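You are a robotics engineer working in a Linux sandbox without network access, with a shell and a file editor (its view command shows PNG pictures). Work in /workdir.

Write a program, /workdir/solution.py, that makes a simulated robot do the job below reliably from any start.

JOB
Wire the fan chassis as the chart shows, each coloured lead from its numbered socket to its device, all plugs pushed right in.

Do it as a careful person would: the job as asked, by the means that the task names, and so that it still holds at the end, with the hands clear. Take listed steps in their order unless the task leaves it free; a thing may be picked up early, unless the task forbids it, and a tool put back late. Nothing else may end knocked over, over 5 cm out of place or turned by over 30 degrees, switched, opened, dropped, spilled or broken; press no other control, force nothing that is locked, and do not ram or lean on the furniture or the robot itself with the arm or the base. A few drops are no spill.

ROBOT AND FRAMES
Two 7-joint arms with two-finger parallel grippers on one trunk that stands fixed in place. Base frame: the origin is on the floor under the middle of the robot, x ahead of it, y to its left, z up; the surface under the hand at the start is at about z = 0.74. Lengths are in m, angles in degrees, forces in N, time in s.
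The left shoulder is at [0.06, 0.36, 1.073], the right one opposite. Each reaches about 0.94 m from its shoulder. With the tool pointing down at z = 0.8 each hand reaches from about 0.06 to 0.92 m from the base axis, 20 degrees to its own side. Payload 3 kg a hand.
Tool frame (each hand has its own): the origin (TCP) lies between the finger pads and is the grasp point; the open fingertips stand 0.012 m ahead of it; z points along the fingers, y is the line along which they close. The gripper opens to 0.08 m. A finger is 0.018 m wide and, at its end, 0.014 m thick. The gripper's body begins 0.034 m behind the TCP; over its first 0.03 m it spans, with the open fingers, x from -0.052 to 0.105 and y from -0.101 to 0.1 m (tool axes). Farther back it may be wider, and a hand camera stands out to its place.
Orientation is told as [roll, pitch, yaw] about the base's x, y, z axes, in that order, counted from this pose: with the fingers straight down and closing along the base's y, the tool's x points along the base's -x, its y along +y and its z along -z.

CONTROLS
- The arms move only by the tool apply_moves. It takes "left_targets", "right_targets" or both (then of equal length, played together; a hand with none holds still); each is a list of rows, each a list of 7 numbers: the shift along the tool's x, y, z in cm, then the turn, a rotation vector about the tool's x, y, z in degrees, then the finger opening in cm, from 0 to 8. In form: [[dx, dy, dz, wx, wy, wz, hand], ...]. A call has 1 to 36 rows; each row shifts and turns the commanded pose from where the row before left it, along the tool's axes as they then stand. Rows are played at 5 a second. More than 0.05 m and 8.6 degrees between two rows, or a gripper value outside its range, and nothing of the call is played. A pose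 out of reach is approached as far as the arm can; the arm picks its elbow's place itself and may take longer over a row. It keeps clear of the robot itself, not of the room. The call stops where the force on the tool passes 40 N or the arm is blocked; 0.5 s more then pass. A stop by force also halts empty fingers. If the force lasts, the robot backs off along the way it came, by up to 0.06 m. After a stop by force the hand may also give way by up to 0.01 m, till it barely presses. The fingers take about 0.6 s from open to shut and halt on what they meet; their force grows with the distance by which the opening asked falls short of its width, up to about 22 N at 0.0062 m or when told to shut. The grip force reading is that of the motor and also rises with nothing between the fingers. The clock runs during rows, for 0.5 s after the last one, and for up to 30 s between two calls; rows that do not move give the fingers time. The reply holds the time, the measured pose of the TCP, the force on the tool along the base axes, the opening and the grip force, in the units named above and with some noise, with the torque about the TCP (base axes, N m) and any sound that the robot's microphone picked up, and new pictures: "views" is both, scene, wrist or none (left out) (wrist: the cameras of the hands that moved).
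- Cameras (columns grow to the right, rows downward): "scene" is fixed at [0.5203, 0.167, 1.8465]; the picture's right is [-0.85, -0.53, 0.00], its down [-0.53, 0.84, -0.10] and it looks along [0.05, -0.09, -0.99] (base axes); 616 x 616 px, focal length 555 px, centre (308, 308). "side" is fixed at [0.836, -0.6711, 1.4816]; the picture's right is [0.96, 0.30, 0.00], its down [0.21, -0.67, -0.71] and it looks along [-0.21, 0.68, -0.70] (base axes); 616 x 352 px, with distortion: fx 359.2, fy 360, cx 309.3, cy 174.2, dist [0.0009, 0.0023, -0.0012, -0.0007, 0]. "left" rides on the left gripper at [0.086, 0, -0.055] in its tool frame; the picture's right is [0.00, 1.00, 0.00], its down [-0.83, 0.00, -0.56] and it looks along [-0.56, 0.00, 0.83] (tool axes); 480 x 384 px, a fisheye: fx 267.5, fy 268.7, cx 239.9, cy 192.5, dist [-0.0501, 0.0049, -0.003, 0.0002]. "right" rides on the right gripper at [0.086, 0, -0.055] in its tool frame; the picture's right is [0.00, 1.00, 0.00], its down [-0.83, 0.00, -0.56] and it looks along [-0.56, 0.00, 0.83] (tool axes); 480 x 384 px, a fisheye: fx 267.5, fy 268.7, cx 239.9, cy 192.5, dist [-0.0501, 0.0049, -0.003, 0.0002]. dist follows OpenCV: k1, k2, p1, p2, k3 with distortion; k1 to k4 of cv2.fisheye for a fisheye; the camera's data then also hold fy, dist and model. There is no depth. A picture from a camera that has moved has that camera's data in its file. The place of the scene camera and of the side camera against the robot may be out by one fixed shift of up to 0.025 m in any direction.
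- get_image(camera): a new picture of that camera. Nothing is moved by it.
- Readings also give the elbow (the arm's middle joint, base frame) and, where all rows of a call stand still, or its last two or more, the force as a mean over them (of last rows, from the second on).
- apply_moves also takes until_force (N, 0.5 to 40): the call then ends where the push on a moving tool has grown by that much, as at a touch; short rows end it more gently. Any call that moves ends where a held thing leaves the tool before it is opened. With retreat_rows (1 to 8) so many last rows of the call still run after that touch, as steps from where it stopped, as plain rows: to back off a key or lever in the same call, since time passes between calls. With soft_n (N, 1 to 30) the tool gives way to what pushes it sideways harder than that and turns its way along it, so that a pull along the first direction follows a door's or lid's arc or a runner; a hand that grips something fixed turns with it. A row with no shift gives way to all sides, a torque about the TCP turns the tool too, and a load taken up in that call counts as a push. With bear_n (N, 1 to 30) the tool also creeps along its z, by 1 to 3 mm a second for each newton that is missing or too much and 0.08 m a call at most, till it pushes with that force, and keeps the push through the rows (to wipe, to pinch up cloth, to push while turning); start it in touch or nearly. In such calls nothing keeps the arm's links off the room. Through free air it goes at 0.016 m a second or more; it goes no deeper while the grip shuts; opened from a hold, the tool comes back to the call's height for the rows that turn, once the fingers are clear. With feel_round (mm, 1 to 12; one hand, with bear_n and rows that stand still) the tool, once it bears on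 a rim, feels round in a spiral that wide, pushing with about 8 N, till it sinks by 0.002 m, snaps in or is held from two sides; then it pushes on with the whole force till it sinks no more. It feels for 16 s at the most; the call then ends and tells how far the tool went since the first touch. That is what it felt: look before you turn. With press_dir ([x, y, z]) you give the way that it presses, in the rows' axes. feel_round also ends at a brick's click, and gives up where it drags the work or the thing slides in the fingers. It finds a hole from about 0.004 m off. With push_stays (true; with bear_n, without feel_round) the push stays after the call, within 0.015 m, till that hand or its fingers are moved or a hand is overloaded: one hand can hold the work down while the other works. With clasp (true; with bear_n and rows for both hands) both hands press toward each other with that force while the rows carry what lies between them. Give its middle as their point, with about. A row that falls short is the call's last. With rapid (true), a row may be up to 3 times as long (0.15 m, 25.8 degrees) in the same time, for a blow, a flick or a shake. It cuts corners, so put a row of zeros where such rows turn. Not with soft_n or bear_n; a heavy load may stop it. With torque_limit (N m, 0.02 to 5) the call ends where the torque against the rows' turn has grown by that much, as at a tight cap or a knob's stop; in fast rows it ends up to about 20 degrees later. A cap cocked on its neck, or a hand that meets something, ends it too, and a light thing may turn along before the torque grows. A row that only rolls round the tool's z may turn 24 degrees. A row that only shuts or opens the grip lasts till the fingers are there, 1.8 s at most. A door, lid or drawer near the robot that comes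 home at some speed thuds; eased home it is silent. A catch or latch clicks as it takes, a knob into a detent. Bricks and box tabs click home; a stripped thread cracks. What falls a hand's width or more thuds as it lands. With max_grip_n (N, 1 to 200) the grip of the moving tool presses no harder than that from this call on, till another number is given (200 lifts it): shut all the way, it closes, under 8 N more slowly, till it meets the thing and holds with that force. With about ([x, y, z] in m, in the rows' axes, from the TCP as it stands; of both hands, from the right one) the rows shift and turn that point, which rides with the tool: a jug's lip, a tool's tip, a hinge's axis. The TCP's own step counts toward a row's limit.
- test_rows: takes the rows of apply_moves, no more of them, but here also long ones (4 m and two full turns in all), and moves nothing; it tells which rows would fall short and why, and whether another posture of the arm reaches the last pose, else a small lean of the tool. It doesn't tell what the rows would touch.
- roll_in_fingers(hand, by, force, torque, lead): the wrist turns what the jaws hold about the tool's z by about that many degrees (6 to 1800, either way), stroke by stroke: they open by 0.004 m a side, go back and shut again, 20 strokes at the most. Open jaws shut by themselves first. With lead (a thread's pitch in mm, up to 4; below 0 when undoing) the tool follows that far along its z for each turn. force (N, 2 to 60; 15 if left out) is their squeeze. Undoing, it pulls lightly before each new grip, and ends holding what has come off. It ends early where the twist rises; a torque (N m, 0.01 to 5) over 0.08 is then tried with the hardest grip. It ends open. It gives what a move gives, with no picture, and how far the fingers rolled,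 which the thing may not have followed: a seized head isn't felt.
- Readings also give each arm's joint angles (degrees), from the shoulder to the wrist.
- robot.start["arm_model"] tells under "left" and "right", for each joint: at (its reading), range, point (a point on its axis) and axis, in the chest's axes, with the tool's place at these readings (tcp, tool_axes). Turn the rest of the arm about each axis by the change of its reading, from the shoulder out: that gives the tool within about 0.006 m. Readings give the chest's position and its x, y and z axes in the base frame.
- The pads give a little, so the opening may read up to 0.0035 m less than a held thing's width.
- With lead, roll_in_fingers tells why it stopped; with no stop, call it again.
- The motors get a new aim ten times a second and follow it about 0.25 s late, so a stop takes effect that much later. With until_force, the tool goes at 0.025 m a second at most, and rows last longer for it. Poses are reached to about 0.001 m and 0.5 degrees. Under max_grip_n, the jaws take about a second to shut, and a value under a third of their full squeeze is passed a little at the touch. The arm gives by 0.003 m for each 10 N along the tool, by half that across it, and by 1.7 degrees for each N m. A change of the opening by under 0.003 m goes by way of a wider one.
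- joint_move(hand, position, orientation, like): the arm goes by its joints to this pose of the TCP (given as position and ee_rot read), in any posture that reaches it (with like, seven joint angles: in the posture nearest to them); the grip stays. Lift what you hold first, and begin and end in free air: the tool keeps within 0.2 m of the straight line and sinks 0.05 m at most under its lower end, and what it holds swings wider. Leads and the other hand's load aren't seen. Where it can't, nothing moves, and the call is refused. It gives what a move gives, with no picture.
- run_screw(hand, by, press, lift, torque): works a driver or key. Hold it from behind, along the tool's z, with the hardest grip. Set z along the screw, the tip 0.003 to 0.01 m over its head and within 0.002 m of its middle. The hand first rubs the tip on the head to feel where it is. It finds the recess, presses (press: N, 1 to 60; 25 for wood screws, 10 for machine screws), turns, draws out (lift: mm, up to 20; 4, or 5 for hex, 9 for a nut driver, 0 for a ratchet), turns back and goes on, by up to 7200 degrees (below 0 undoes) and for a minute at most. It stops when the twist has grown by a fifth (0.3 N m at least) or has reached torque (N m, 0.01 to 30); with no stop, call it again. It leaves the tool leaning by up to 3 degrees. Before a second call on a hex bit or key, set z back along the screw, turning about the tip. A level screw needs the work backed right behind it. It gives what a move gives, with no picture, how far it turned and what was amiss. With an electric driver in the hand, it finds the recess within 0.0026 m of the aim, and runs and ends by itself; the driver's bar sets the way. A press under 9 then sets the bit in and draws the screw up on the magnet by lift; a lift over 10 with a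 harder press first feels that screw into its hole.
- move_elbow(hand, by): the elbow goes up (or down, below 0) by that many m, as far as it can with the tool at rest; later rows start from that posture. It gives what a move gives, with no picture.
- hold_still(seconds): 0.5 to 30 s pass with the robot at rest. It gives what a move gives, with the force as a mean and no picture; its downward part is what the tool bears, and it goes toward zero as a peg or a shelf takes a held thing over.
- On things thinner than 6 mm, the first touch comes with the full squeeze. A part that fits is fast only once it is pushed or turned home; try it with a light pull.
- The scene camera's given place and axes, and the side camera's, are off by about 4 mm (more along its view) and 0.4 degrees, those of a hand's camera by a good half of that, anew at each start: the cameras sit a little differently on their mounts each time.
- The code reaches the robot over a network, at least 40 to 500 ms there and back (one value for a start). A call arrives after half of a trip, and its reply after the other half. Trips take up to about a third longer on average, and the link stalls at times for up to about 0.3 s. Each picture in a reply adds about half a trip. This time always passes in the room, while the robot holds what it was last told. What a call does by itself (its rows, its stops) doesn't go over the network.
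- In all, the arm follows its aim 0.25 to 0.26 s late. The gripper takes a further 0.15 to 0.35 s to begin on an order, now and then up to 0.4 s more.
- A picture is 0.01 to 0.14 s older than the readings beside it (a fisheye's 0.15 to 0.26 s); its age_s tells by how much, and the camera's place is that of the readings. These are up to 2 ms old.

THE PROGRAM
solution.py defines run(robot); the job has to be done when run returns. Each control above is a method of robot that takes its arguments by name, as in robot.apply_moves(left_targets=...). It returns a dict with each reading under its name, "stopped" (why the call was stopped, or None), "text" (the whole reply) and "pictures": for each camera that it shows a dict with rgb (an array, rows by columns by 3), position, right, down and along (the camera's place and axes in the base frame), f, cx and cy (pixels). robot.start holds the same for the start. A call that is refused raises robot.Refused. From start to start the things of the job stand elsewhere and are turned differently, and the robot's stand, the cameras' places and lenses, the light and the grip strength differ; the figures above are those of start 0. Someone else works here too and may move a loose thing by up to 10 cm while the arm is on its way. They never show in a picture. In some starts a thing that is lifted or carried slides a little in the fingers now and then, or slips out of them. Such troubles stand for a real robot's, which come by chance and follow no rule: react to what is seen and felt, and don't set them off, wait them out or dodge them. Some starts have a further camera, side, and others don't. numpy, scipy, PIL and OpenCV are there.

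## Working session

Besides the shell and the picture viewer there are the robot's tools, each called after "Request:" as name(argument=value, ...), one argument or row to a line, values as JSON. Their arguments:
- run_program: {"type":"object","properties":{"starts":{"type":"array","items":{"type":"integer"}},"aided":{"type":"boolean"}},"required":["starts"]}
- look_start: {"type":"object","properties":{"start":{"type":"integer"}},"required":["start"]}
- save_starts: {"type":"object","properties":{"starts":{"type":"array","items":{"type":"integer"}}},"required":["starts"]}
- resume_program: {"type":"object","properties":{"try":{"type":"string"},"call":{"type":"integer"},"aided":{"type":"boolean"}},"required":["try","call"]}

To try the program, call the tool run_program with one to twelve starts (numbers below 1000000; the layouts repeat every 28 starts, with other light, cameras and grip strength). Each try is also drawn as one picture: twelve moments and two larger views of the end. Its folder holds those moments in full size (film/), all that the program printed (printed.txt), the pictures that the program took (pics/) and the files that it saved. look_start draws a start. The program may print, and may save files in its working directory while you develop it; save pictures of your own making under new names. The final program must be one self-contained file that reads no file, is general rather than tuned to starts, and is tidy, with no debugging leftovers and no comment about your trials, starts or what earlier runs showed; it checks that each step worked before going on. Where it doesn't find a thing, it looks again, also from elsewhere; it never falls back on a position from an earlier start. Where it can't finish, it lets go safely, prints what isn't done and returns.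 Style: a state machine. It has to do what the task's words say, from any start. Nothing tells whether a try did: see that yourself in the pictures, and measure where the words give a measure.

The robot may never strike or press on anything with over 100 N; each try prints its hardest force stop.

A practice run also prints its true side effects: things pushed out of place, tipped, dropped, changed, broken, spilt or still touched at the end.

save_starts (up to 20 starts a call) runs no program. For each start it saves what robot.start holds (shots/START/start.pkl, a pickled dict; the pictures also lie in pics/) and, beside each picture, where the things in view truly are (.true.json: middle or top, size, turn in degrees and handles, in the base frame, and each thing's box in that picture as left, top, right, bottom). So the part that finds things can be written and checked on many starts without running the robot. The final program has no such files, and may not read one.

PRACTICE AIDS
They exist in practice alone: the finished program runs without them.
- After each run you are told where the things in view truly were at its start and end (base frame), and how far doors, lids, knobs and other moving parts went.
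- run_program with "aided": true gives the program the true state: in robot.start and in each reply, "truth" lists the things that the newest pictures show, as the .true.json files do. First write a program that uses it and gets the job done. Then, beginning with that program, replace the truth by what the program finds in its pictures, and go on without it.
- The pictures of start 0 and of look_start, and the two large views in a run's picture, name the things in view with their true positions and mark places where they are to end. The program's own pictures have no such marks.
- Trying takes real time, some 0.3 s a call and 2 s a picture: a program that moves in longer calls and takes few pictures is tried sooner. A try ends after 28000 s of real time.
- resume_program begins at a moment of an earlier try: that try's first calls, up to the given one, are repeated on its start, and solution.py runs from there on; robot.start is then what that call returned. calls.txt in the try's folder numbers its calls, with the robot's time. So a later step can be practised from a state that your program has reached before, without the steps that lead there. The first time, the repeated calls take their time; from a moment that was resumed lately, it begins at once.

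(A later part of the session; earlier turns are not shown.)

```bash
cd /workdir && cat src/60_plan.py
```

```text
# ---------------------------------------------------------------- planning

LANES = (0.125, 0.15, 0.175, 0.2)   # distances from the chassis's front at which leads are drawn along it
HOVER = 0.06       # height of a carried plug over the bench
STAND_OFF = 0.042  # how far out a plug is held for the last look at its socket
SPRING_OPENING = 0.05   # lets a plug that its cable swings round go free of the fingers
MARGIN = 0.002


def level(frame):
    """A plug's pose as if it lay flat on the bench."""
    return pose((*frame[:2, 3], BENCH_Z + PLUG_BODY[1, 2]), heading(frame))


def with_tips_at(z, tool, opening):
    return raised(tool, z - transform(tool, finger_points(opening))[:, 2].min())


@dataclass(frozen=True)
class Grasp:
    """A way to take a plug by its sides, with the ends of the fingers."""
    pitch: float            # leaning back over the cable, which adds reach
    roll: float = 0         # leaning sideways, which lifts one end of the hand over the chassis
    skew: float = 0         # turned against the plug, which the closing fingers then swing round
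    back: float = 0.001     # behind the middle of the plug's body
    play: float = 0.0045    # room between the plug and each open finger
    high: bool = False      # above any cable that lies beside the plug

    @cached_property
    def cost(self):
        shallow = ramp(transform(self.on_plug, (0, 0, FINGER_TIP))[2], 0.002, 0.007)
        return (max(0.03 * (self.pitch - 8), 0.05 * (8 - self.pitch)) + 0.08 * abs(self.roll) + 0.02 * abs(wrap(2 * self.skew) / 2)
                + 100 * self.back + 200 * (0.0045 - self.play) + 0.15 * self.high + 3 * shallow
                + 0.5 * (self.skew > 90))

    @cached_property
    def opening(self):
        skew = np.radians(self.skew)
        return 2 * (PLUG_BODY[1, 1] / abs(np.cos(skew)) + FINGER_HALF_WIDTH * abs(np.tan(skew)) + self.play)

    @cached_property
    def on_plug(self):
        """The tool in the plug's frame."""
        tool = pose((-self.back, 0, 0), self.skew, 0, self.roll) @ tool_pose((0, 0, 0), 0, -self.pitch)
        height = 0 if self.roll else CABLE_THICKNESS - 0.00005 * self.pitch if self.high else 0.001
        return with_tips_at(PLUG_BODY[0, 2] + height, tool @ pose((0, 0, -FINGER_TIP)), self.opening)

    @cached_property
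    def holding(self):
        """The tool in the plug's frame, once the plug has settled between the fingers."""
        return replace(self, roll=0, skew=180 * round(self.skew / 180), high=self.high or self.roll != 0).on_plug


GRASPS = sorted((grasp for grasp in itertools.starmap(Grasp, itertools.product(
    (0, 8, 15, 22, 28), (0, -8, 8, -12, 12, -15, 15), (0, -15, 15, -30, 30, 180, 155, 205),
    (0.001, 0.005), (0.0045, 0.0025), (False, True))) if not (grasp.roll and grasp.high)),
    key=lambda grasp: grasp.cost)
PLAIN_GRASPS = [Grasp(pitch) for pitch in (8, 15, 22, 28)]


@dataclass
class Errand:
    """A plug, the socket it belongs in, and how it is to be taken or raked into the open."""
    plug: Plug
    socket: str
    out_of_the_way: bool = False   # the plug is only moved, to make room for another lead
    cost: float = np.inf
    arm: Arm = None
    tool: np.ndarray = None
    grasp: Grasp = None
    stroke: np.ndarray = None

    @property
    def partner(self):
        return next(name for name in CHART[self.plug.colour] if name != self.socket)

    @property
    def side(self):
        """1 for the left one of the lead's two sockets, -1 for the right one."""
        return 1 if SOCKETS[self.socket] > SOCKETS[self.partner] else -1

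    @property
    def other_colours(self):
        return [colour for colour in CHART if colour != self.plug.colour]


class Planner:
    def __init__(self, bench, arms):
        self.bench, self.arms = bench, arms
        self.tried = []
        self.failed_pushes = Counter()

    def swing(self, errand, plug):
        """By how much a plug is turned from its socket, counted the way that leaves no loop in the cable."""
        return wrap(heading(self.bench.local(plug)), 120 * errand.side)

    def turns_freely(self, errand, arm, plug, goal, holding):
        """Whether the wrist can take a held plug to a goal the way round that its cable needs."""
        wrist = arm.coordinates(goal @ holding)[3] - arm.coordinates(plug @ holding)[3]
        return abs(wrist - self.swing(errand, goal) + self.swing(errand, plug)) < 90

    def can_insert(self, errand, arm, plug, holding, spare=0.0):
        """Whether an arm that holds the plug this way can bring it from where it is right into its socket."""
        seated, before = (self.bench.in_socket(errand.socket, out) for out in (0, STAND_OFF))
        return (holding[0, 0] < 0 and arm.reaches(seated @ holding, spare) and arm.reaches(before @ holding)
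                and self.turns_freely(errand, arm, plug, seated, holding)
                and self.bench.clearance(seated @ holding, 0.020, errand.plug) > spare / 4)

    def insertion_cost(self, errand, arm, plug, holding):
        """An arm near its full stretch can't make up for a plug that pivots in the fingers."""
        if not self.can_insert(errand, arm, plug, holding, 0.006):
            return 3.0
        stretch, _ = arm.posture(self.bench.in_socket(errand.socket) @ holding)
        return min(2 * ramp(stretch, 0.675, 0.705) + self.failed_pushes[errand.socket, arm], 2.2)

    def tried_before(self, errand):
        """Earlier errands after which this plug still lay in the same place."""
        return [old for old in self.tried
                if old.plug.colour == errand.plug.colour and apart(old.plug.pose, errand.plug.pose) < 0.015]

    def with_grasp(self, errand, arms):
        """The errand with its cheapest arm and grasp; its cost is infinite if there is none."""
        bench, plug, best = self.bench, level(errand.plug.pose), replace(errand, cost=np.inf)
        failed = [old.grasp for old in self.tried_before(errand) if old.grasp]
        buried = 10 * bench.cover(plug, errand.other_colours)
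        for grasp in GRASPS:
            cost = buried + grasp.cost + sum(1 + (grasp.skew == old.skew) + (grasp.back == old.back) for old in failed)
            tool = plug @ grasp.on_plug
            if cost >= best.cost or bench.clearance(tool, grasp.opening, errand.plug) < MARGIN:
                continue
            cost += (3 if grasp.high else 8) * bench.clutter_under(tool, grasp.opening, errand.other_colours)
            for arm in arms:
                if cost < best.cost and arm.reaches(tool, 0.003):
                    total = cost + 0.3 * ramp(arm.posture(tool)[0], 0.45, 0.7)
                    if not errand.out_of_the_way:
                        total += self.insertion_cost(errand, arm, tool @ inverse(grasp.holding), grasp.holding)
                    if total < best.cost:
                        best = replace(errand, cost=total, arm=arm, tool=tool, grasp=grasp)
        return best

    def with_stroke(self, errand):
        """The errand with the cheapest stroke of the shut fingers that rakes its plug into the open."""
        bench, plug, best = self.bench, level(errand.plug.pose), replace(errand, cost=np.inf)
        failed = [old.tool for old in self.tried_before(errand) if not old.grasp]
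        for back, side, skew, length in grid((0.012, 0.03, 0.05, 0.07), (-1, 1), (0, -25, 25), (0.04, 0.06, 0.08)):
            gap = 0.021 + FINGER_THICKNESS * abs(np.tan(np.radians(skew)))
            tips = plug @ pose((-back, side * gap, 0), 90 * side + skew)
            tool = with_tips_at(BENCH_Z + 0.001, tips @ tool_pose((0, 0, 0), 0, -20) @ pose((0, 0, -FINGER_TIP)), 0)
            stroke = -length * tips[:3, 0]
            goal = pose(stroke * (1 - 0.005 / length)) @ plug
            if bench.clearance(tool, 0) < MARGIN or bench.clearance(pose(stroke) @ tool, 0, errand.plug) < 0:
                continue
            swept = transform(tips, grid(-gap - np.arange(0.012, length, 0.002), (-0.014, 0, 0.014), [-0.003]))
            cost = (3.5 + 15 * back + 0.01 * abs(skew) + sum(1 + 2 * (apart(old, tool) < 0.012) for old in failed)
                    + 20 * abs(bench.local(goal)[0, 3] + 0.14) + 50 * bench.overhang(goal[:3, 3])
                    + 6 * bench.clutter_under(tool, 0, CHART) + 400 * length * bench.clutter(swept, errand.other_colours)
                    + 3 * bench.clutter(transform(goal, AROUND_PLUG), errand.other_colours))
            for arm in self.arms.both:
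                total = cost + 0.3 * ramp(arm.posture(tool)[0], 0.45, 0.7)
                if total < best.cost and arm.reaches(tool, 0.003) and arm.reaches(pose(stroke) @ tool):
                    best = replace(errand, cost=total, arm=arm, tool=tool, stroke=stroke)
        return best

    def errands(self, plug):
        """What can be done with a plug, each with its drawbacks.

        A plug that points to the left goes into the left socket, so that the cable doesn't cross itself.
        Leads are best finished once begun, pulled rather than pushed, and never laid over loose plugs.
        """
        bench, pointing = self.bench, self.bench.local(plug.pose)[1, 0]
        errand = Errand(plug, max(bench.free_sockets(plug.colour), key=lambda name: SOCKETS[name] * pointing))
        in_the_way = {colour: sum(bench.in_loop(other.pose[:3, 3], colour) for other in bench.loose
                                  if other.colour != colour) for colour in CHART}
        doubt = 5 * ramp(plug.score, 1.4, 0.4)
        if bench.begun(plug.colour):
            yield doubt + 8 * in_the_way[plug.colour] - 4, errand
        else:
            backward = errand.side * (bench.local(plug.pose)[1, 3] - SOCKETS[errand.socket])
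            dragging, _ = self.route(errand, plug.pose, bench.in_socket(errand.socket, STAND_OFF))
            yield doubt + 8 * in_the_way[plug.colour] + 25 * max(backward - 0.05, 0) + dragging, errand
        waiting = [2 * in_the_way[colour] - 4 * bench.begun(colour) for colour in errand.other_colours
                   if bench.free_sockets(colour) and bench.in_loop(plug.pose[:3, 3], colour) > 0.2]
        if waiting:
            yield doubt + 2 + min(waiting), replace(errand, out_of_the_way=True)

    def next_errand(self):
        best, best_cost = None, np.inf
        for drawbacks, errand in sorted((option for plug in self.bench.loose for option in self.errands(plug)),
                                        key=lambda option: option[0]):
            if drawbacks < best_cost:
                errand = min(self.with_grasp(errand, self.arms.both), self.with_stroke(errand), key=lambda e: e.cost)
                if drawbacks + errand.cost < best_cost:
                    best, best_cost = errand, drawbacks + errand.cost
        return best

    def reseating(self, socket, out):
        """The errand that takes hold of a plug which stands out of its socket."""
        plug = self.bench.inserted[socket]
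        plug.pose = self.bench.in_socket(socket, out)
        errands = [Errand(plug, socket, False, grasp.cost, arm, plug.pose @ grasp.on_plug, grasp)
                   for arm in self.arms.both for grasp in PLAIN_GRASPS]
        return min(errands, key=lambda e: e.cost + self.insertion_cost(e, e.arm, plug.pose, e.grasp.holding))

    def resting_place(self, errand, plug, holding):
        """Where to lay a held plug: out of other leads' way, and so that it can be taken into its socket."""
        arm, bench, best, best_cost = errand.arm, self.bench, errand.tool @ inverse(holding), np.inf
        other_end, tethered = self.other_end(errand), bench.begun(errand.plug.colour)
        for swing, distance, y in grid((85, 55, 115), np.arange(0.12, 0.25, 0.02), np.arange(-0.5, 0.51, 0.025)):
            spot = bench.lying(distance, y, swing * errand.side)
            place = spot[:3, 3]
            cost = 3 * apart(spot, plug) + 60 * bench.overhang(place)
            cost += 4 * sum(bench.in_loop(place, colour) for colour in errand.other_colours)
            if other_end is not None:
                span, outward = np.linalg.norm(place - other_end), unit(place - other_end)
                cost += 10 * max(0.25 - span, 0) + (0.02 * abs(swing - 85) if tethered else 3 - 3 * outward @ spot[:3, 0])
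                if span > LEAD_SPAN - 0.025 * tethered:
                    cost += np.inf if tethered else sum(bench.in_loop(place - LEAD_SPAN * outward, colour)
                                                        for colour in errand.other_colours if errand.out_of_the_way)
            if (cost >= best_cost or not arm.reaches(spot @ holding, 0.005)
                    or not self.turns_freely(errand, arm, plug, spot, holding)
                    or bench.clearance(spot @ holding, SPRING_OPENING, errand.plug) < 0.006):
                continue
            cost += 10 * bench.clutter(transform(spot, AROUND_PLUG), errand.other_colours)
            if cost < best_cost and not errand.out_of_the_way:
                cost += 0.7 * sum(self.onward_cost(errand, spot @ pose(yaw=spring)) for spring in (-15, 15))
            if cost < best_cost:
                best, best_cost = spot, cost
        return best

    def onward_cost(self, errand, plug):
        return min((self.insertion_cost(errand, arm, plug, grasp.holding) for arm in self.arms.both
                    for grasp in PLAIN_GRASPS if arm.reaches(plug @ grasp.on_plug, 0.02)), default=4.0)

    def other_end(self, errand):
        """Where the other plug of the errand's lead is, if that is known."""
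        return next((plug.pose[:3, 3] for plug in (*self.bench.inserted.values(), *self.bench.loose)
                     if plug.colour == errand.plug.colour and plug is not errand.plug), None)

    def dragging_cost(self, errand, route):
        """What the lead's loose end would be dragged through on a route, and where it would be left."""
        bench, trail = self.bench, [self.other_end(errand)]
        if trail[0] is None:
            return 0.0
        for start, end in zip(route, route[1:]):
            for place in np.linspace(level(start)[:3, 3], level(end)[:3, 3], 2 + int(apart(start, end) / 0.004)):
                if np.linalg.norm(place - trail[-1]) > LEAD_SPAN + 0.002:
                    trail.append(place + LEAD_SPAN * unit(trail[-1] - place))
        loose = [colour for colour in errand.other_colours if bench.free_sockets(colour)]
        crossed = sum(len(part) * bench.clutter(part, loose) for part in np.array_split(trail, 1 + len(trail) // 10))
        return (min(0.1 * crossed, 2) + 60 * max(bench.overhang(frame[:3, 3]) for frame in route[1:])
                + 3 * sum(bench.in_loop(trail[-1], colour) for colour in CHART if not bench.free_sockets(colour)))

    def route(self, errand, plug, goal):
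        """The cost and the poses of the best way for a carried plug, from above where it is to above the goal."""
        bench, side, swing = self.bench, errand.side, self.swing(errand, plug)
        (x, y), (goal_x, goal_y) = bench.local(plug)[:2, 3], bench.local(goal)[:2, 3]
        start, lanes = [plug] + [bench.lying(0.09, y, swing)] * int(-x < 0.06), [[]]
        if bench.begun(errand.plug.colour):
            if abs(swing) > 165:
                lanes = [[bench.lying(0.2, SOCKETS[errand.partner] + 0.12 * side, 125 * side)]]
        elif side * (goal_y - y) > 0.09 and -goal_x < 0.1:
            lanes = [[bench.lying(lane, y + 0.08 * side, 90 * side)] * int(side * (goal_y - y) > 0.18)
                     + [bench.lying(lane, goal_y - 0.5 * (0.245 - lane) * side, 80 * side)] for lane in LANES]
        routes = [[raised(frame, BENCH_Z + PLUG_BODY[1, 2] + HOVER - frame[2, 3]) for frame in (*start, *lane, goal)]
                  for lane in lanes]
        return min(((self.dragging_cost(errand, route) + 0.05 * index, route) for index, route in enumerate(routes)
                    if index == 0 or errand.arm is None or all(errand.arm.reaches(frame @ errand.grasp.holding)
                                                               for frame in route[1:-1])),
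                   key=lambda option: option[0])
```

```bash
cd /workdir && cat src/70_machine.py tmp/trace.py tmp/devwrap.py tmp/s.sh tmp/ed.py
```

```text
# ---------------------------------------------------------------- the state machine

SHUT, EMPTY_BELOW, RELEASE_OPENING = 0.0, 0.009, 0.023
SQUARE_WIDTH = (0.0128, 0.0156)   # the opening's reading with a plug flat between the pads
ON_RIM = 0.0065                   # a plug that stops farther out than this hasn't entered its socket
TOUCH_FORCE, TEST_PULL, PUSH_FORCE, HARD_PUSH = 4, 5, 14, 19
AIM_OFFSETS = (0, 0.0015, -0.0015)  # in height, for each push in a row
MAX_ROUNDS, MAX_SETBACKS = 45, 30
# Where the hands go to survey the bench: distance from the chassis's front, to the side, height.
VIEWPOINTS = ((0.21, 0.22, 0.25), (0.24, 0.38, 0.26), (0.16, 0.15, 0.20), (0.30, 0.24, 0.28))
# Where they go, in the base frame, to look for the chassis.
SEARCH_PLACES = ((0.52, 0.22, 1.02), (0.42, 0.16, 1.05), (0.60, 0.30, 1.02), (0.50, 0.40, 1.08))


class State(Enum):
    SEARCH = auto()
    SURVEY = auto()
    CHOOSE = auto()
    RAKE = auto()
    APPROACH = auto()
    TAKE = auto()
    CARRY = auto()
    AIM = auto()
    ENTER = auto()
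    PUSH_HOME = auto()
    LAY_DOWN = auto()
    LET_GO = auto()
    INSPECT = auto()
    REGRIP = auto()
    FINISH = auto()
    DONE = auto()


class Wiring:
    """Each state is the method of its name, which returns the next state."""

    def __init__(self, robot):
        self.robot = robot
        self.arms = Arms(robot)
        self.bench = Bench()
        self.planner = Planner(self.bench, self.arms)
        self.errand = self.holding = None
        self.standing_out = {}
        self.rounds = self.setbacks = self.fruitless_looks = self.aims = 0

    def run(self):
        found = self.bench.locate_chassis([arm.view(self.robot.start) for arm in self.arms.both])
        state = State.SURVEY if found else State.SEARCH
        while state is not State.DONE:
            try:
                state = getattr(self, state.name.lower())()
            except (Setback, self.robot.Refused) as trouble:
                print(f"Setback in {state.name}: {trouble}")
                state = self.after_setback(state)

    def after_setback(self, state):
        self.setbacks += 1
        if state is State.FINISH:
            return State.DONE
        if self.setbacks > MAX_SETBACKS:
            return State.FINISH
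        if state in (State.TAKE, State.CARRY, State.AIM) and self.arm.opening == SHUT and self.arm.width > EMPTY_BELOW:
            return State.LAY_DOWN
        return State.LET_GO if self.errand else State.SEARCH

    @property
    def arm(self):
        return self.errand.arm

    @property
    def held(self):
        """The pose of the plug in the fingers."""
        return self.arm.tool @ inverse(self.holding)

    def move_plug(self, *frames, **options):
        reply = self.arms.move({self.arm: [frame @ self.holding for frame in frames]}, **options)
        if self.arm.width < EMPTY_BELOW:
            raise Setback("the plug slipped out of the fingers")
        return reply

    def go_over(self, tool, opening):
        idle = self.arms.other(self.arm)
        self.arm.opening = opening
        self.arms.move({self.arm: [raised(tool, BENCH_Z + 0.125 - tool[2, 3])],
                        idle: [tool_pose((0.45, 0.55 * idle.sign, 1.0))]})

    def viewpoints(self, index):
        distance, aside, height = VIEWPOINTS[index % len(VIEWPOINTS)]
        for arm in self.arms.both:
            arm.opening = WIDE_OPEN
        return {arm: [self.bench.chassis @ tool_pose((-distance, arm.sign * aside, height - SOCKET_HEIGHT), 0, -8)]
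                for arm in self.arms.both}

    def holds_well(self, view, pitch_doubt):
        """Measure how the plug sits in the fingers; tell whether it can be pushed home like that."""
        if self.holding[0, 0] > 0 or not SQUARE_WIDTH[0] < self.arm.width < SQUARE_WIDTH[1]:
            return False
        frame, share = fit_held_plug(view, self.errand.plug.colour, self.held, pitch_doubt)
        self.share = share
        if share < 0.5:
            return False
        self.holding = inverse(frame) @ self.arm.tool
        x, _, z = transform(self.holding, (0, 0, FINGER_TIP))
        return x > -0.011 and z < 0.002 and self.planner.can_insert(self.errand, self.arm, self.held, self.holding)

    def search(self):
        """Look for the chassis from several places."""
        for x, y, z in SEARCH_PLACES:
            for arm in self.arms.both:
                arm.opening = WIDE_OPEN
            if self.bench.locate_chassis(self.arms.look(
                    {arm: [tool_pose((x, arm.sign * y, z), 0, -8)] for arm in self.arms.both})):
                return State.SURVEY
        print("The chassis wasn't found.")
        return State.FINISH

    def survey(self):
        """Find the chassis and the loose plugs with both hand cameras."""
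        self.rounds += 1
        if self.rounds > MAX_ROUNDS:
            return State.FINISH
        views = self.arms.look(self.viewpoints(0))
        if not self.bench.locate_chassis(views):
            return State.SEARCH
        if self.fruitless_looks:
            views += self.arms.look(self.viewpoints(self.fruitless_looks))
        self.bench.survey(views)
        return State.CHOOSE

    def choose(self):
        """Settle which plug is next, and how it is to be taken."""
        self.errand, self.aims = self.planner.next_errand(), 0
        if self.errand is None:
            self.fruitless_looks += 1
            return State.SURVEY if self.fruitless_looks < len(VIEWPOINTS) else State.FINISH
        self.fruitless_looks = 0
        return State.APPROACH if self.errand.grasp else State.RAKE

    def rake(self):
        """Draw a plug that can't be taken as it lies into the open, with the fingers shut."""
        arm, tool = self.arm, self.errand.tool
        self.planner.tried.append(self.errand)
        self.go_over(tool, SHUT)
        self.arms.move({arm: [raised(tool, 0.045)]}, step=0.02)
        self.arms.move({arm: [tool]}, step=0.004, until_force=TOUCH_FORCE)
        if apart(arm.tool, tool) > 0.006:
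            raise Setback("the fingers came down on something")
        self.arms.move({arm: [pose(self.errand.stroke) @ arm.tool]}, step=0.005, until_force=6)
        self.arms.move({arm: [pose(-0.004 * unit(self.errand.stroke)) @ arm.tool]})
        return State.LET_GO

    def approach(self):
        """Look at the plug from close above, where it may have been moved meanwhile."""
        plug = self.errand.plug
        upright = raised(level(plug.pose) @ Grasp(0, 0, self.errand.grasp.skew).on_plug @ pose((-0.015, 0, 0)), HOVER)
        lookout = upright if self.arm.reaches(upright) else raised(self.errand.tool, HOVER)
        self.go_over(lookout, 0.06)
        view, = self.arms.look({self.arm: [lookout]})
        near = [found for found in find_plugs(view, plug.colour, view.clear_of_hand)
                if apart(found.pose, plug.pose) < 0.025]
        if not near:
            self.bench.misses.append(plug.pose)
            self.planner.tried.append(self.errand)
            raise Setback(f"the {plug.colour} plug isn't where it was seen")
        plug.pose, _ = fit_plug([view], plug.colour, near[0].pose, (0.003, 0.003, 0.0001, 8, 4, 4))
        self.bench.views.append(view)
        errand = self.planner.with_grasp(self.errand, [self.arm])
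        self.planner.tried.append(errand)
        if errand.cost == np.inf:
            raise Setback(f"the {plug.colour} plug can't be taken as it lies")
        self.errand = errand
        return State.TAKE

    def take(self):
        """Close the fingers on the plug, lift it and look how it is held."""
        arm, grasp, tool = self.arm, self.errand.grasp, self.errand.tool
        arm.opening = grasp.opening
        self.arms.move({arm: [raised(tool, HOVER), raised(tool, 0.016)]}, step=0.02, rest=1)
        self.arms.move({arm: [raised(tool, -0.003 if grasp.roll else 0)]}, step=0.003, until_force=TOUCH_FORCE)
        if transform(arm.tool, finger_points(grasp.opening))[:, 2].min() > BENCH_Z + 0.009:
            raise Setback("the fingers came down on something")
        arm.opening, self.holding = SHUT, raised(grasp.holding, max(arm.tool[2, 3] - tool[2, 3], 0))
        self.arms.move({arm: [raised(arm.tool, -0.0015 if grasp.roll else 0)]}, rest=4)
        if arm.width < EMPTY_BELOW:
            raise Setback("the fingers closed on nothing")
        drawn_back = self.held @ pose((-0.03, 0, 0.002))
        if (self.bench.cover(level(self.errand.plug.pose), self.errand.other_colours) > 0.02
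                and self.bench.clearance(drawn_back @ self.holding, arm.width, self.errand.plug) > 0):
            self.move_plug(drawn_back, step=0.008)
        view = arm.view(self.move_plug(raised(self.held, HOVER), step=0.02, look=True))
        return State.CARRY if self.holds_well(view, 2) and not self.errand.out_of_the_way else State.LAY_DOWN

    def carry(self):
        """Bring the plug in front of its socket, the cable trailing behind."""
        before = self.bench.in_socket(self.errand.socket, STAND_OFF)
        _, route = self.planner.route(self.errand, self.held, before)
        self.move_plug(*route, step=0.025)
        return State.AIM

    def aim(self):
        """Measure the socket and the held plug in one picture."""
        socket, self.aims = self.errand.socket, self.aims + 1
        lean = np.degrees(np.arcsin(self.holding[0, 2]))
        before = raised(self.bench.in_socket(socket, STAND_OFF), 0.0007 * (11 - lean))
        view = self.arm.view(self.move_plug(before, step=0.015, look=True))
        shift = socket_mark(socket, (0.0072, 0.0052)).find(view, self.bench.chassis, 0.005, likeness=0.7)
        self.seen = shift is not None
        if shift is not None:
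            self.bench.chassis = self.bench.chassis @ pose((0, shift[1], 0))
        if self.holds_well(view, 5) and self.aims <= len(AIM_OFFSETS):
            return State.ENTER
        self.planner.failed_pushes[socket, self.arm] += 1
        return State.LAY_DOWN

    def enter(self):
        """Push the plug into the socket; where it stops on the rim, aim again."""
        socket, miss = self.errand.socket, AIM_OFFSETS[self.aims - 1]
        clear, beyond = (raised(self.bench.in_socket(socket, out), miss) for out in (0.015, -0.008))
        self.arms.heard["snap"] = 0
        self.move_plug(clear, step=0.008, rest=1)
        self.move_plug(beyond, step=0.0012, until_force=PUSH_FORCE)
        if SEATED - self.bench.local(self.held)[0, 3] < ON_RIM:
            return State.PUSH_HOME
        self.move_plug(self.bench.in_socket(socket, 0.02), step=0.006)
        return State.AIM

    def push_home(self):
        """Make sure that the plug has snapped in; if nothing is heard, try it with a light pull."""
        socket, heard = self.errand.socket, self.arms.heard
        if not heard["snap"]:
            self.move_plug(self.held @ pose((0.012, 0, 0)), step=0.0012, until_force=HARD_PUSH)
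        if not heard["snap"]:
            pops = heard["pop"]
            if not self.move_plug(self.held @ pose((-0.004, 0, 0)), step=0.0004, until_force=TEST_PULL)["stopped"]:
                self.move_plug(self.held @ pose((-0.016, 0, 0)), step=0.004)
                heard["pop"] = pops
                self.bench.inserted.pop(socket, None)
                return State.AIM
            self.move_plug(self.held @ pose((0.008, 0, 0)), step=0.0012, until_force=PUSH_FORCE)
        self.bench.inserted[socket] = Plug(self.errand.plug.colour, self.bench.in_socket(socket), 1.0)
        self.standing_out.pop(socket, None)
        return State.LET_GO

    def lay_down(self):
        """Lay the plug where it can be taken better, or by the other hand."""
        spot = self.planner.resting_place(self.errand, self.held, self.holding)
        _, route = self.planner.route(self.errand, self.held, spot)
        self.move_plug(*route, raised(spot, 0.014), step=0.025)
        self.move_plug(spot, step=0.003, until_force=TOUCH_FORCE)
        if self.bench.clearance(self.arm.tool, SPRING_OPENING, self.errand.plug) > 0:
            self.arms.grip(self.arm, SPRING_OPENING)
        return State.LET_GO

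    def let_go(self):
        """Open the fingers and lift the hand clear."""
        arm = self.arm
        if self.errand.grasp and arm.opening < RELEASE_OPENING:
            self.arms.grip(arm, max(RELEASE_OPENING, arm.width + 0.006))
        self.arms.move({arm: [raised(arm.tool, max(BENCH_Z + 0.12 - arm.tool[2, 3], 0.01))]}, step=0.025)
        all_in = len(self.bench.inserted) == len(SOCKETS)
        return State.INSPECT if all_in or self.arms.heard.pop("pop", 0) else State.SURVEY

    def inspect(self):
        """Look straight down on the chassis's front: each plug has to be there, and right in."""
        self.rounds += 1
        self.arms.move(self.viewpoints(0))
        ways = {}
        for arm in self.arms.both:
            over = self.bench.chassis @ tool_pose((SEATED, 0.135 * arm.sign, 0.19), 180, 25) @ pose(-arm.mount[:3, 3])
            ways[arm] = [pose(arm.tool[:3, 3] - over[:3, 3]) @ over, over]
        views = self.arms.look(ways)
        self.arms.move({arm: [way[0], *self.viewpoints(0)[arm]] for arm, way in ways.items()})
        outs = {socket: self.bench.stands_out(socket, views) for socket in self.bench.inserted}
        self.outs = outs
        for socket in [socket for socket, out in outs.items() if out is None]:
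            del self.bench.inserted[socket], outs[socket]
        self.standing_out = {socket: out for socket, out in outs.items() if out > 0.003}
        if self.standing_out and self.rounds <= MAX_ROUNDS:
            return State.REGRIP
        return State.SURVEY if len(self.bench.inserted) < len(SOCKETS) else State.FINISH

    def regrip(self):
        """Take hold of a plug that stands out of its socket."""
        self.errand, self.aims = self.planner.reseating(*max(self.standing_out.items(), key=lambda item: item[1])), 0
        arm, tool, self.holding = self.arm, self.errand.tool, self.errand.grasp.holding
        self.go_over(tool, self.errand.grasp.opening)
        self.arms.move({arm: [raised(tool, 0.016)]}, step=0.02)
        if self.arms.move({arm: [tool]}, step=0.003, until_force=TOUCH_FORCE)["stopped"]:
            raise Setback("the fingers came down on something")
        self.arms.grip(arm, SHUT)
        return State.PUSH_HOME

    def finish(self):
        """Say what isn't done, and leave the hands open and clear."""
        for colour, sockets in CHART.items():
            for socket in sockets:
                if socket not in self.bench.inserted or socket in self.standing_out:
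                    print(f"Not done: the {colour} lead isn't right in socket {socket}.")
        for arm in self.arms.both:
            if arm.tool[2, 3] < BENCH_Z + 0.15:
                self.arms.grip(arm, max(arm.opening, RELEASE_OPENING))
                self.arms.move({arm: [raised(arm.tool, 0.15)]}, step=0.025)
        return State.DONE


def run(robot):
    Wiring(robot).run()

# ---- development trace ----
import time as _time
MAX_ROUNDS=20
def _truth():
    for n,k,r in reversed(_REC.log):
        if r.get('pictures'): return r.get('truth') or []
    return []
def _vs_truth(colour,frame):
    T=[t for t in _truth() if t['name']==colour+' plug']
    if not T: return ''
    t=min(T,key=lambda t:np.linalg.norm(t['centre']-frame[:3,3]))
    e=inverse(pose(t['centre'],t.get('yaw',0)+90)@pose((-0.001,0,0)))@frame
    return 'err %s %.0f t%s'%(_v(1000*e[:3,3]),heading(e),t.get('tilt'))
def _v(a,n=1): return ','.join(('%.'+str(n)+'f')%x for x in a)
def _eul(f): return Rotation.from_matrix(f[:3,:3]).as_euler('xyz',degrees=True)
def _loc(s,f):
    l=s.bench.local(f); return '%.0f,%.0f,%.0f'%(-100*l[0,3],100*l[1,3],heading(l))
def _wrapstate(name):
    f=getattr(Wiring,name)
    def g(s):
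        t=_time.process_time(); n0=len(_REC.log); c0=s.bench.chassis; s.share=-1; nxt=None
        try:
            nxt=f(s); return nxt
        finally:
            e=s.errand; m=''
            try:
                if name=='survey':
                    m='%s %.2f '%(_v(1000*s.bench.chassis[:2,3]),heading(s.bench.chassis))+' '.join('%s:%s(%.1f)'%(p.colour[:3],_loc(s,p.pose),p.score) for p in s.bench.loose)+' in %d'%len(s.bench.inserted)
                elif name in('choose','approach') and e: m='%s %s->%s %s %s cost %.1f %s'%(e.plug.colour,_loc(s,e.plug.pose),'PARK' if e.out_of_the_way else e.socket,e.arm.side,'p%d r%d s%d b%.0f y%.1f h%d'%(e.grasp.pitch,e.grasp.roll,e.grasp.skew,1000*e.grasp.back,1000*e.grasp.play,e.grasp.high) if e.grasp else 'RAKE '+_loc(s,e.tool@FINGERS_DOWN)+' '+_v(100*e.stroke[:2]),e.cost,_vs_truth(e.plug.colour,e.plug.pose))
                elif name=='inspect': m=' '.join('%s:%s'%(k,'None' if v is None else '%.1f'%(1000*v)) for k,v in s.outs.items())
                elif name in('enter','push_home'):
                    a=s.arm.side
                    for n,k,r in _REC.log[n0:]:
                        if 'until_force' in k: m+=_v(1000*(inverse(s.bench.in_socket(e.socket))@tool_pose(r[a+'_position'],*r[a+'_ee_rot'][::-1])@inverse(s.holding))[:3,3])+('! ' if r['stopped'] else ' ')
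                elif name in('take','aim'):
                    m='w %.1f tip %s p %.0f sh %.2f F %s '%(1000*s.arm.width,_v(1000*transform(s.holding,(0,0,FINGER_TIP))),-_eul(s.holding@FINGERS_DOWN)[1],s.share,_v(s.arm.force@s.bench.chassis[:3,:3],0))
                    if name=='aim': m+=('dc %s '%_v(1000*(transform(inverse(c0),s.bench.in_socket(e.socket)[:3,3])-(SEATED,SOCKETS[e.socket],0))[:2]) if s.seen else 'UNSEEN ')
                    m+=_vs_truth(e.plug.colour,s.held)
                elif name=='lay_down': m=_loc(s,s.held)
                elif name in('search','rake','regrip','finish'): m='.'
            except Exception as x: m+=' ?'+repr(x)
            snd=[l[7:] for n,k,r in _REC.log[n0:] for l in r.get('text','').split('\n') if l.startswith('heard')]+['REACH' for n,k,r in _REC.log[n0:] if 'out of reach' in r.get('text','')]
            clock=[r['clock'] for n,k,r in _REC.log if 'clock' in r][-1]
            _REC.log[-1][2].setdefault('states',[]).append(dict(name=name,chassis=s.bench.chassis,inserted={k:p.colour for k,p in s.bench.inserted.items()},holding=s.holding,errand=e and (e.plug.colour,e.plug.pose,e.socket,e.arm.side,e.tool),loose=[(p.colour,p.pose,p.score) for p in s.bench.loose]))
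            if m or snd: print('%.0fs(%.0f)'%(clock,_time.process_time()-t),name,m,*snd)
    setattr(Wiring,name,g)
for _s in State:
    if _s.name!='DONE': _wrapstate(_s.name.lower())

# ---- development recorder ----
import pickle as _pk, io as _io, sys as _sys, traceback as _tb
class _Rec:
    def __init__(s, robot):
        s._r=robot; s.start=robot.start; s.Refused=robot.Refused; s.log=[]; s._put('start',{},robot.start)
    def _put(s,name,kw,r):
        d={k:v for k,v in r.items() if k!='pictures'}
        d['pictures']={c:{**{k:v for k,v in p.items() if k!='rgb'},'png':0} for c,p in (r.get('pictures') or {}).items()}
        s.log.append((name,kw,d))
    def __getattr__(s,name):
        f=getattr(s._r,name)
        def g(**kw):
            r=f(**kw); s._put(name,kw,r); return r
        return g
_run=run
def run(robot):
    global print, _REC
    rec=_REC=_Rec(robot); out=[]
    import builtins
    def print(*a,**k):
        out.append('[%d] '%(len(rec.log)-1)+' '.join(str(x) for x in a))
    np.set_printoptions(precision=4,suppress=True,linewidth=200)
    try:
        _run(rec)
    except Exception:
        out.append(_tb.format_exc()); builtins.print('CRASH')
    finally:
        open('log.txt','w').write('\n'.join(out)+'\n')
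        for _,_,d in rec.log:
            for p in d['pictures'].values(): p.pop('png')
        _pk.dump(rec.log,open('rec.pkl','wb'))
        builtins.print('\n'.join(out[-2:])[-400:])
#!/bin/bash
# brief view of a run's log
for d in /workdir/runs/$1; do echo "== $(basename $d)"; grep -v " survey \| choose .*cost.*XXXX" $d/log.txt | grep -v "choose [^R]*$" | sed -e 's/ cost / c/; s/ err .*t[0-9]*//; s/([0-9])//; s/ F -\?[01],-\?[01],-\?[01]//; s/ y4.5//' | cut -c1-${2:-130}; done
def sub(f,a,b):
    f='/workdir/'+f if '/' in f else [x for x in __import__('glob').glob('/workdir/src/'+f+'*')][0]
    s=open(f).read(); assert s.count(a)==1,(f,a,s.count(a)); open(f,'w').write(s.replace(a,b))
def between(f,a,z,b):
    f='/workdir/'+f if '/' in f else [x for x in __import__('glob').glob('/workdir/src/'+f+'*')][0]
    s=open(f).read(); assert s.count(a)==1,(f,a,s.count(a)); i=s.index(a); j=s.index(z,i+1); open(f,'w').write(s[:i]+b+s[j:])
```

View /workdir/start0/pics/000_scene.png

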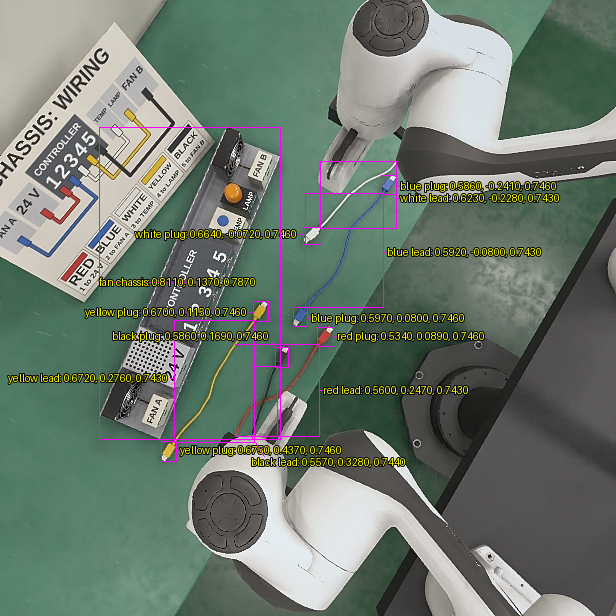

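```bash
cd /workdir && cat tmp/t21.py && cat tmp/t25.py && cat tmp/util.py | head -40; cat tmp/recio.py; cat tmp/v.py; cat tmp/c.py
```

```text
from dv import *
import pickle,time,types
TR=pickle.load(open('tmp/truth.pkl','rb'))
for i in map(int,sys.argv[1:]):
    st=pickle.load(open(f'shots/{i}/start.pkl','rb'))
    arms=Arms(types.SimpleNamespace(start=st)); b=Bench(); vs=[a.view(st) for a in arms.both]; b.locate_chassis(vs); b.survey(vs)
    b.loose=[Plug(t['name'].split()[0],pose(t['centre'],t['yaw']+90),2) for t in TR[i] if t['name'].endswith('plug')]
    P=Planner(b,arms); s='%d edge %.2f: '%(i,b.chassis[0,3]-b.edge); t=time.time()
    def clutter(points,colours):
        tot=0
        for c in colours:
            E=[p.pose[:2,3] for p in b.loose if p.colour==c]
            if len(E)==2:
                u=np.clip((points[:,:2]-E[0])@(E[1]-E[0])/((E[1]-E[0])**2).sum(),0,1); tot+=np.mean(np.linalg.norm(points[:,:2]-E[0]-u[:,None]*(E[1]-E[0]),axis=1)<0.003)
        return tot
    b.clutter=clutter
    loc=lambda f:'%.0f,%.0f'%(-100*b.local(f)[0,3],100*b.local(f)[1,3])
    for r in range(22):
        if not b.loose: break
        e=P.next_errand()
        if e is None: s+='STUCK'; break
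        c='k' if e.plug.colour=='black' else e.plug.colour[0]
        def drag(route):
            for o in b.loose:
                if o.colour==e.plug.colour and o is not e.plug:
                    for a,z in zip(route,route[1:]):
                        for q in np.linspace(level(a)[:3,3],level(z)[:3,3],30):
                            d=o.pose[:3,3]-q
                            if np.linalg.norm(d)>0.305: o.pose=pose(q+0.305*unit(d),np.degrees(np.arctan2(d[1],d[0])))
        if not e.grasp: s+=f'{c}RAKE '; e.plug.pose=pose(e.stroke*0.9)@e.plug.pose; continue
        held=e.tool@inverse(e.grasp.holding)
        if not e.out_of_the_way and P.can_insert(e,e.arm,held,e.grasp.holding):
            drag(P.route(e,held,b.in_socket(e.socket,STAND_OFF))[1]); b.loose.remove(e.plug); b.inserted[e.socket]=Plug(e.plug.colour,b.in_socket(e.socket),1)
            k=sum(b.in_loop(o.pose[:3,3],e.plug.colour) for o in b.loose if o.colour!=e.plug.colour)
            s+=c+('(%.1f)'%e.cost if e.cost>2 else '')+('!%.1f'%k if k>0.1 and not b.free_sockets(e.plug.colour) else '')+' '
        else:
            sp=P.resting_place(e,held,e.grasp.holding); drag(P.route(e,held,sp)[1]); s+=f"{c}{'PARK' if e.out_of_the_way else 'LAY'}({loc(e.plug.pose)}>{loc(sp)}) "; e.plug.pose=level(sp)
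    print(s,'%.0fs'%(time.time()-t),flush=True)
from dv import *
import pickle
CH=pickle.load(open('tmp/ch.pkl','rb')); ims=[];lb=[]
def edge_scores(views,chassis):
    slants,distances=np.arange(-20,20.1,1.0),np.arange(0.15,0.40,0.002)
    P=grid(slants,distances,np.linspace(-0.45,0.45,45))
    points=np.column_stack([P[:,2]*np.tan(np.radians(P[:,0]))-P[:,1],P[:,2],np.full(len(P),-SOCKET_HEIGHT)]).reshape(-1,45,3)
    points=transform(chassis,points); steps=[]
    for view in views:
        seen=view.sample(np.dstack([np.log(cv2.GaussianBlur(view.rgb,(0,0),0.8)+8),view.clear_of_hand]).astype(np.float32),points).reshape(len(slants),len(distances),-1,4)
        step=np.linalg.norm(seen[:,2:,:,:3]-seen[:,:-2,:,:3],axis=-1); step[(seen[:,2:,:,3]<1)|(seen[:,:-2,:,3]<1)]=np.nan
        steps.append(step)
    steps=np.concatenate(steps,2); ok=np.isfinite(steps).sum(2)
    sc=(steps>0.06).sum(2)/np.maximum(ok,25)
    return slants,distances[1:-1],sc
for n in ['013_start0','013_start16','014_start7','014_start9']+list(range(28)):
    if isinstance(n,str):
        R=Run(n); vs=[R.view(1,s) for s in('left','right')]; C=R.L[1][2]['states'][0]['chassis']
    else:
        st=pickle.load(open(f'shots/{n}/start.pkl','rb')); vs=[Arm(s,st).view(st) for s in('left','right')]; C=CH[n]
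    S,D,sc=edge_scores(vs,C); i,j=np.unravel_index(sc.argmax(),sc.shape)
    print(n,'yaw %.0f slant %.0f d %.3f sc %.2f'%(heading(C),S[i],D[j],sc.max()),end=' | ')
    P=transform(C,grid(np.arange(0.05,-0.42,-0.004),np.arange(0.6,-0.6,-0.004),[-0.04]).reshape(118,-1,3))
    w=[v.sample(v.clear_of_hand.view(np.uint8),P)[...,None]/np.linalg.norm(P-v.place,axis=-1,keepdims=True)**6 for v in vs]
    im=(sum(a*v.sample(v.rgb,P) for a,v in zip(w,vs))/(sum(w)+1e-9))[...,::-1].astype(np.uint8).copy()
    for y in(-0.5,-0.25,0,0.25,0.5): cv2.circle(im,(int((0.6-y)/0.004),int((0.05-(y*np.tan(np.radians(S[i]))-D[j]))/0.004)),2,(0,0,255),-1)
    ims.append(im); lb.append(str(n)[-7:])
mont(ims,5,'tmp/m.png',1,lb)
def brief(A,r):
    known=('clock','position','ee_rot','wrist_force','ft_torque','grip_width','grasp_force','joint angles','elbow','chest','allow','mean force','stops so far','stopped in')
    print(np.round((A.p-A.cp)*1000,1),np.round(np.degrees(Rot.from_matrix(A.R@A.cR.T).as_rotvec()),1),r.get(A.side+'_mean force',A.f),A.width,r[A.side+'_grasp_force'],*[l for l in r['text'].split('\n') if not any(k in l.split(':')[0] for k in known)])
def tr(r,c='white'): print([(t['centre'],t['yaw'],t['tilt'],round(t['foot_top_z'][1]-t['foot_top_z'][0],3)) for t in r['truth'] if c+' plug' in t['name']])
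yaw=9.69; o=np.array([0.7556,0.1285,0.779]); 
u=np.array([np.cos(np.radians(yaw)),np.sin(np.radians(yaw)),0]); v=np.array([-u[1],u[0],0]); Z=np.array([0,0,1.])
def hd(a): return np.array([np.cos(np.radians(a)),np.sin(np.radians(a)),0])
o=o+0.009*v
import pickle, glob, json, numpy as np, cv2, os
def rec(d, images=True):
    log=pickle.load(open(d+'/rec.pkl','rb'))
    files={}
    for f in sorted(glob.glob(d+'/pics/*.png'),key=lambda f:int(os.path.basename(f).split('_')[0])):
        files.setdefault(os.path.basename(f)[:-4].split('_')[1],[]).append(f)
    for name,kw,r in log:
        for c,p in r['pictures'].items():
            if files.get(c):
                p['file']=files[c].pop(0)
                if images: p['rgb']=cv2.imread(p['file'])[...,::-1].copy()
    return log
from dv import *
L=rec('runs/'+sys.argv[1],False); fs=[];lb=[]
for a in sys.argv[3:]:
    i=int(a.rstrip('lr'))
    for c,p in L[i][2]['pictures'].items():
        if a[-1].isdigit() or c[0]==a[-1]: fs.append(p['file']); lb.append(f'{i}{c[0]}')
sc=float(sys.argv[2]); mont(fs,min(len(fs),int(3.01/sc)),'tmp/m.png',sc,lb)
from dv import *
L=rec('runs/'+sys.argv[1],False); C=None
for i,(n,k,r) in enumerate(L):
    for s in r.get('states',[]): C=s['chassis']
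    if int(sys.argv[2])<=i<=int(sys.argv[3]):
        for a in('left','right'):
            if a+'_targets' in k:
                T=inverse(C)@tool_pose(r[a+'_position'],*r[a+'_ee_rot'][::-1])@FINGERS_DOWN
                print(i,a[0],len(k[a+'_targets']),(1000*T[:3,3]+(0,0,40)).round(0),Rotation.from_matrix(T[:3,:3]).as_euler('xyz',degrees=True).round(0),'w%.1f'%(1000*r[a+'_grip_width']),np.array(r[a+'_wrist_force'])@C[:3,:3],(r['stopped'] or '')[:70],*[l for l in r['text'].split('\n') if l.startswith('heard')],*r['pictures'])
```

```bash
cd /workdir && tmp/s.sh 014_start9 110 | head -70; ls runs/014_start9 runs/014_start9/film | head -40
```

```text
== 014_start9
[3] 12s approach white 27,-18,107->3 left p0 r8 s-30 b1 h0 c2.1
[7] 20s take w 14.3 tip 0.6,0.2,-1.5 p 0 sh 1.00
[9] 27s aim w 14.3 tip 0.6,0.2,-1.6 p 1 sh 1.00 dc 0.7,0.2
[11] 33s enter -0.8,-0.1,-0.1!  snap
[16] 46s approach white 18,-23,-96->TEMP left p22 r0 s0 b1 h0 c0.6
[20] 54s take w 14.2 tip 4.4,-0.0,-0.6 p 21 sh 1.00
[23] 59s lay_down 14,-18,-85
[27] 70s approach white 14,-18,-61->TEMP left p22 r0 s0 b1 h0 c1.7
[32] 80s take w 13.9 tip -0.1,0.1,-3.4 p 28 sh 1.00
[34] 84s aim w 13.9 tip 1.3,-0.0,-3.6 p 29 sh 1.00 dc 0.5,1.4
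[36] 90s enter 0.2,-0.1,-0.1!  snap
[39] 97s choose yellow 7,5,-104->LAMP left RAKE 4,6,11 -5.9,-1.2 c4.8
[44] 112s rake .
[48] 127s approach red 10,20,75->24 V left p14 r0 s-15 b1 h0 c1.0
[53] 136s take w 14.1 tip -2.1,0.0,-2.5 p 14 sh 1.00
[55] 141s aim w 14.1 tip -2.1,0.0,-2.5 p 13 sh 1.00 dc 1.0,0.2
[57] 147s enter -2.1,-0.0,-0.0!  snap
[62] 160s approach red 16,-10,-100->1 left p6 r0 s0 b1 h1 c0.5
[66] 168s take w 14.4 tip -1.0,0.0,-1.5 p 5 sh 1.00
[68] 174s aim w 14.4 tip -1.2,0.0,-1.6 p 5 sh 1.00 dc 1.2,0.7
[70] 179s enter -0.9,-0.0,-0.4!  snap
[75] 194s approach blue 9,-23,87->FAN A left p6 r-8 s-30 b1 h0 c2.0
[80] 203s take w 14.1 tip 1.4,-0.0,-0.9 p 4 sh 1.00
[82] 212s aim w 14.1 tip 1.7,0.1,-0.8 p 1 sh 1.00 dc 2.1,0.3
[84] 217s enter -1.1,0.3,-0.1!  snap
[89] 229s approach blue 16,1,-97->2 left p6 r0 s0 b1 h0 c0.2
[93] 237s take w 14.3 tip -0.3,-0.0,-1.4 p 6 sh 1.00
[95] 242s aim w 14.2 tip -0.5,-0.0,-1.6 p 6 sh 1.00 dc 1.5,0.8
[97] 248s enter -2.1,0.1,0.1!  snap
[102] 263s approach black 22,7,-100->FAN B left p6 r0 s0 b1 h0 c3.1
[106] 271s take w 14.4 tip -1.1,-0.1,-4.2 p 5 sh 0.93
[109] 279s lay_down 16,-18,-55
[113] 291s approach black 17,-17,-54->FAN B right p6 r0 s0 b1 h0 c0.3
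[117] 299s take w 14.3 tip -2.1,-0.0,-3.5 p 5 sh 0.86
[119] 304s aim w 14.4 tip -2.1,-0.0,-3.5 p 5 sh 0.93 dc 1.9,0.4
[121] 310s enter -2.9,0.2,0.0!  snap
[126] 321s approach black 19,-4,104->5 left p6 r0 s-30 b1 h0 c1.6
[130] 330s take w 14.1 tip -4.5,-0.2,-4.1 p 5 sh 0.86
[132] 334s aim w 14.2 tip -4.7,-0.2,-4.3 p 5 sh 0.86 dc 2.3,0.0
[134] 340s enter -1.2,0.0,-0.5!  snap
[137] 347s choose yellow 11,7,-119->LAMP left RAKE 9,7,-29 -3.5,1.9 c5.6
[140] 356s rake .
[140] Setback in RAKE: the fingers came down on something
[144] 368s approach yellow 12,7,-126->LAMP left p28 r0 s30 b1 h0 c4.8
[149] 378s take w 13.8 tip -2.4,-0.0,1.6 p 28 sh 0.93
[151] 385s aim w 13.8 tip -1.4,-0.0,1.9 p 25 sh 1.00 UNSEEN
[154] 390s enter -14.0,-1.2,-0.2! 
[155] 392s aim w 13.7 tip -2.4,-0.0,1.7 p 27 sh 1.00 UNSEEN
[158] 397s enter -10.4,1.1,0.3! 
[159] 399s aim w 13.7 tip -2.4,-0.0,1.7 p 27 sh 1.00 UNSEEN
[161] 404s enter -5.8,0.9,-0.0! 
[162] 406s push_home -3.0,0.8,0.1!  snap
[167] 419s approach yellow 12,8,92->4 left p6 r0 s0 b5 h1 c4.8
[172] 429s take w 14.2 tip -3.7,-0.0,-1.2 p 8 sh 1.00
[174] 434s aim w 14.2 tip -3.7,-0.0,-1.4 p 9 sh 1.00 dc 2.4,1.9
[176] 440s enter -0.6,-0.5,-0.7!  snap
[181] 462s inspect 3:1.4 TEMP:0.9 24 V:1.1 1:1.6 FAN A:0.8 2:1.0 FAN B:-0.2 5:1.2 LAMP:0.7 4:1.4
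[181] 462s finish .
runs/014_start9:
calls.txt
film
film.png
log.txt
pics
printed.txt
rec.pkl
solution.py

runs/014_start9/film:
00_0s.png
01_33s.png
02_52s.png
03_76s.png
04_103s.png
05_133s.png
06_159s.png
07_203s.png
08_261s.png
09_323s.png
10_384s.png
11_462s.png
```

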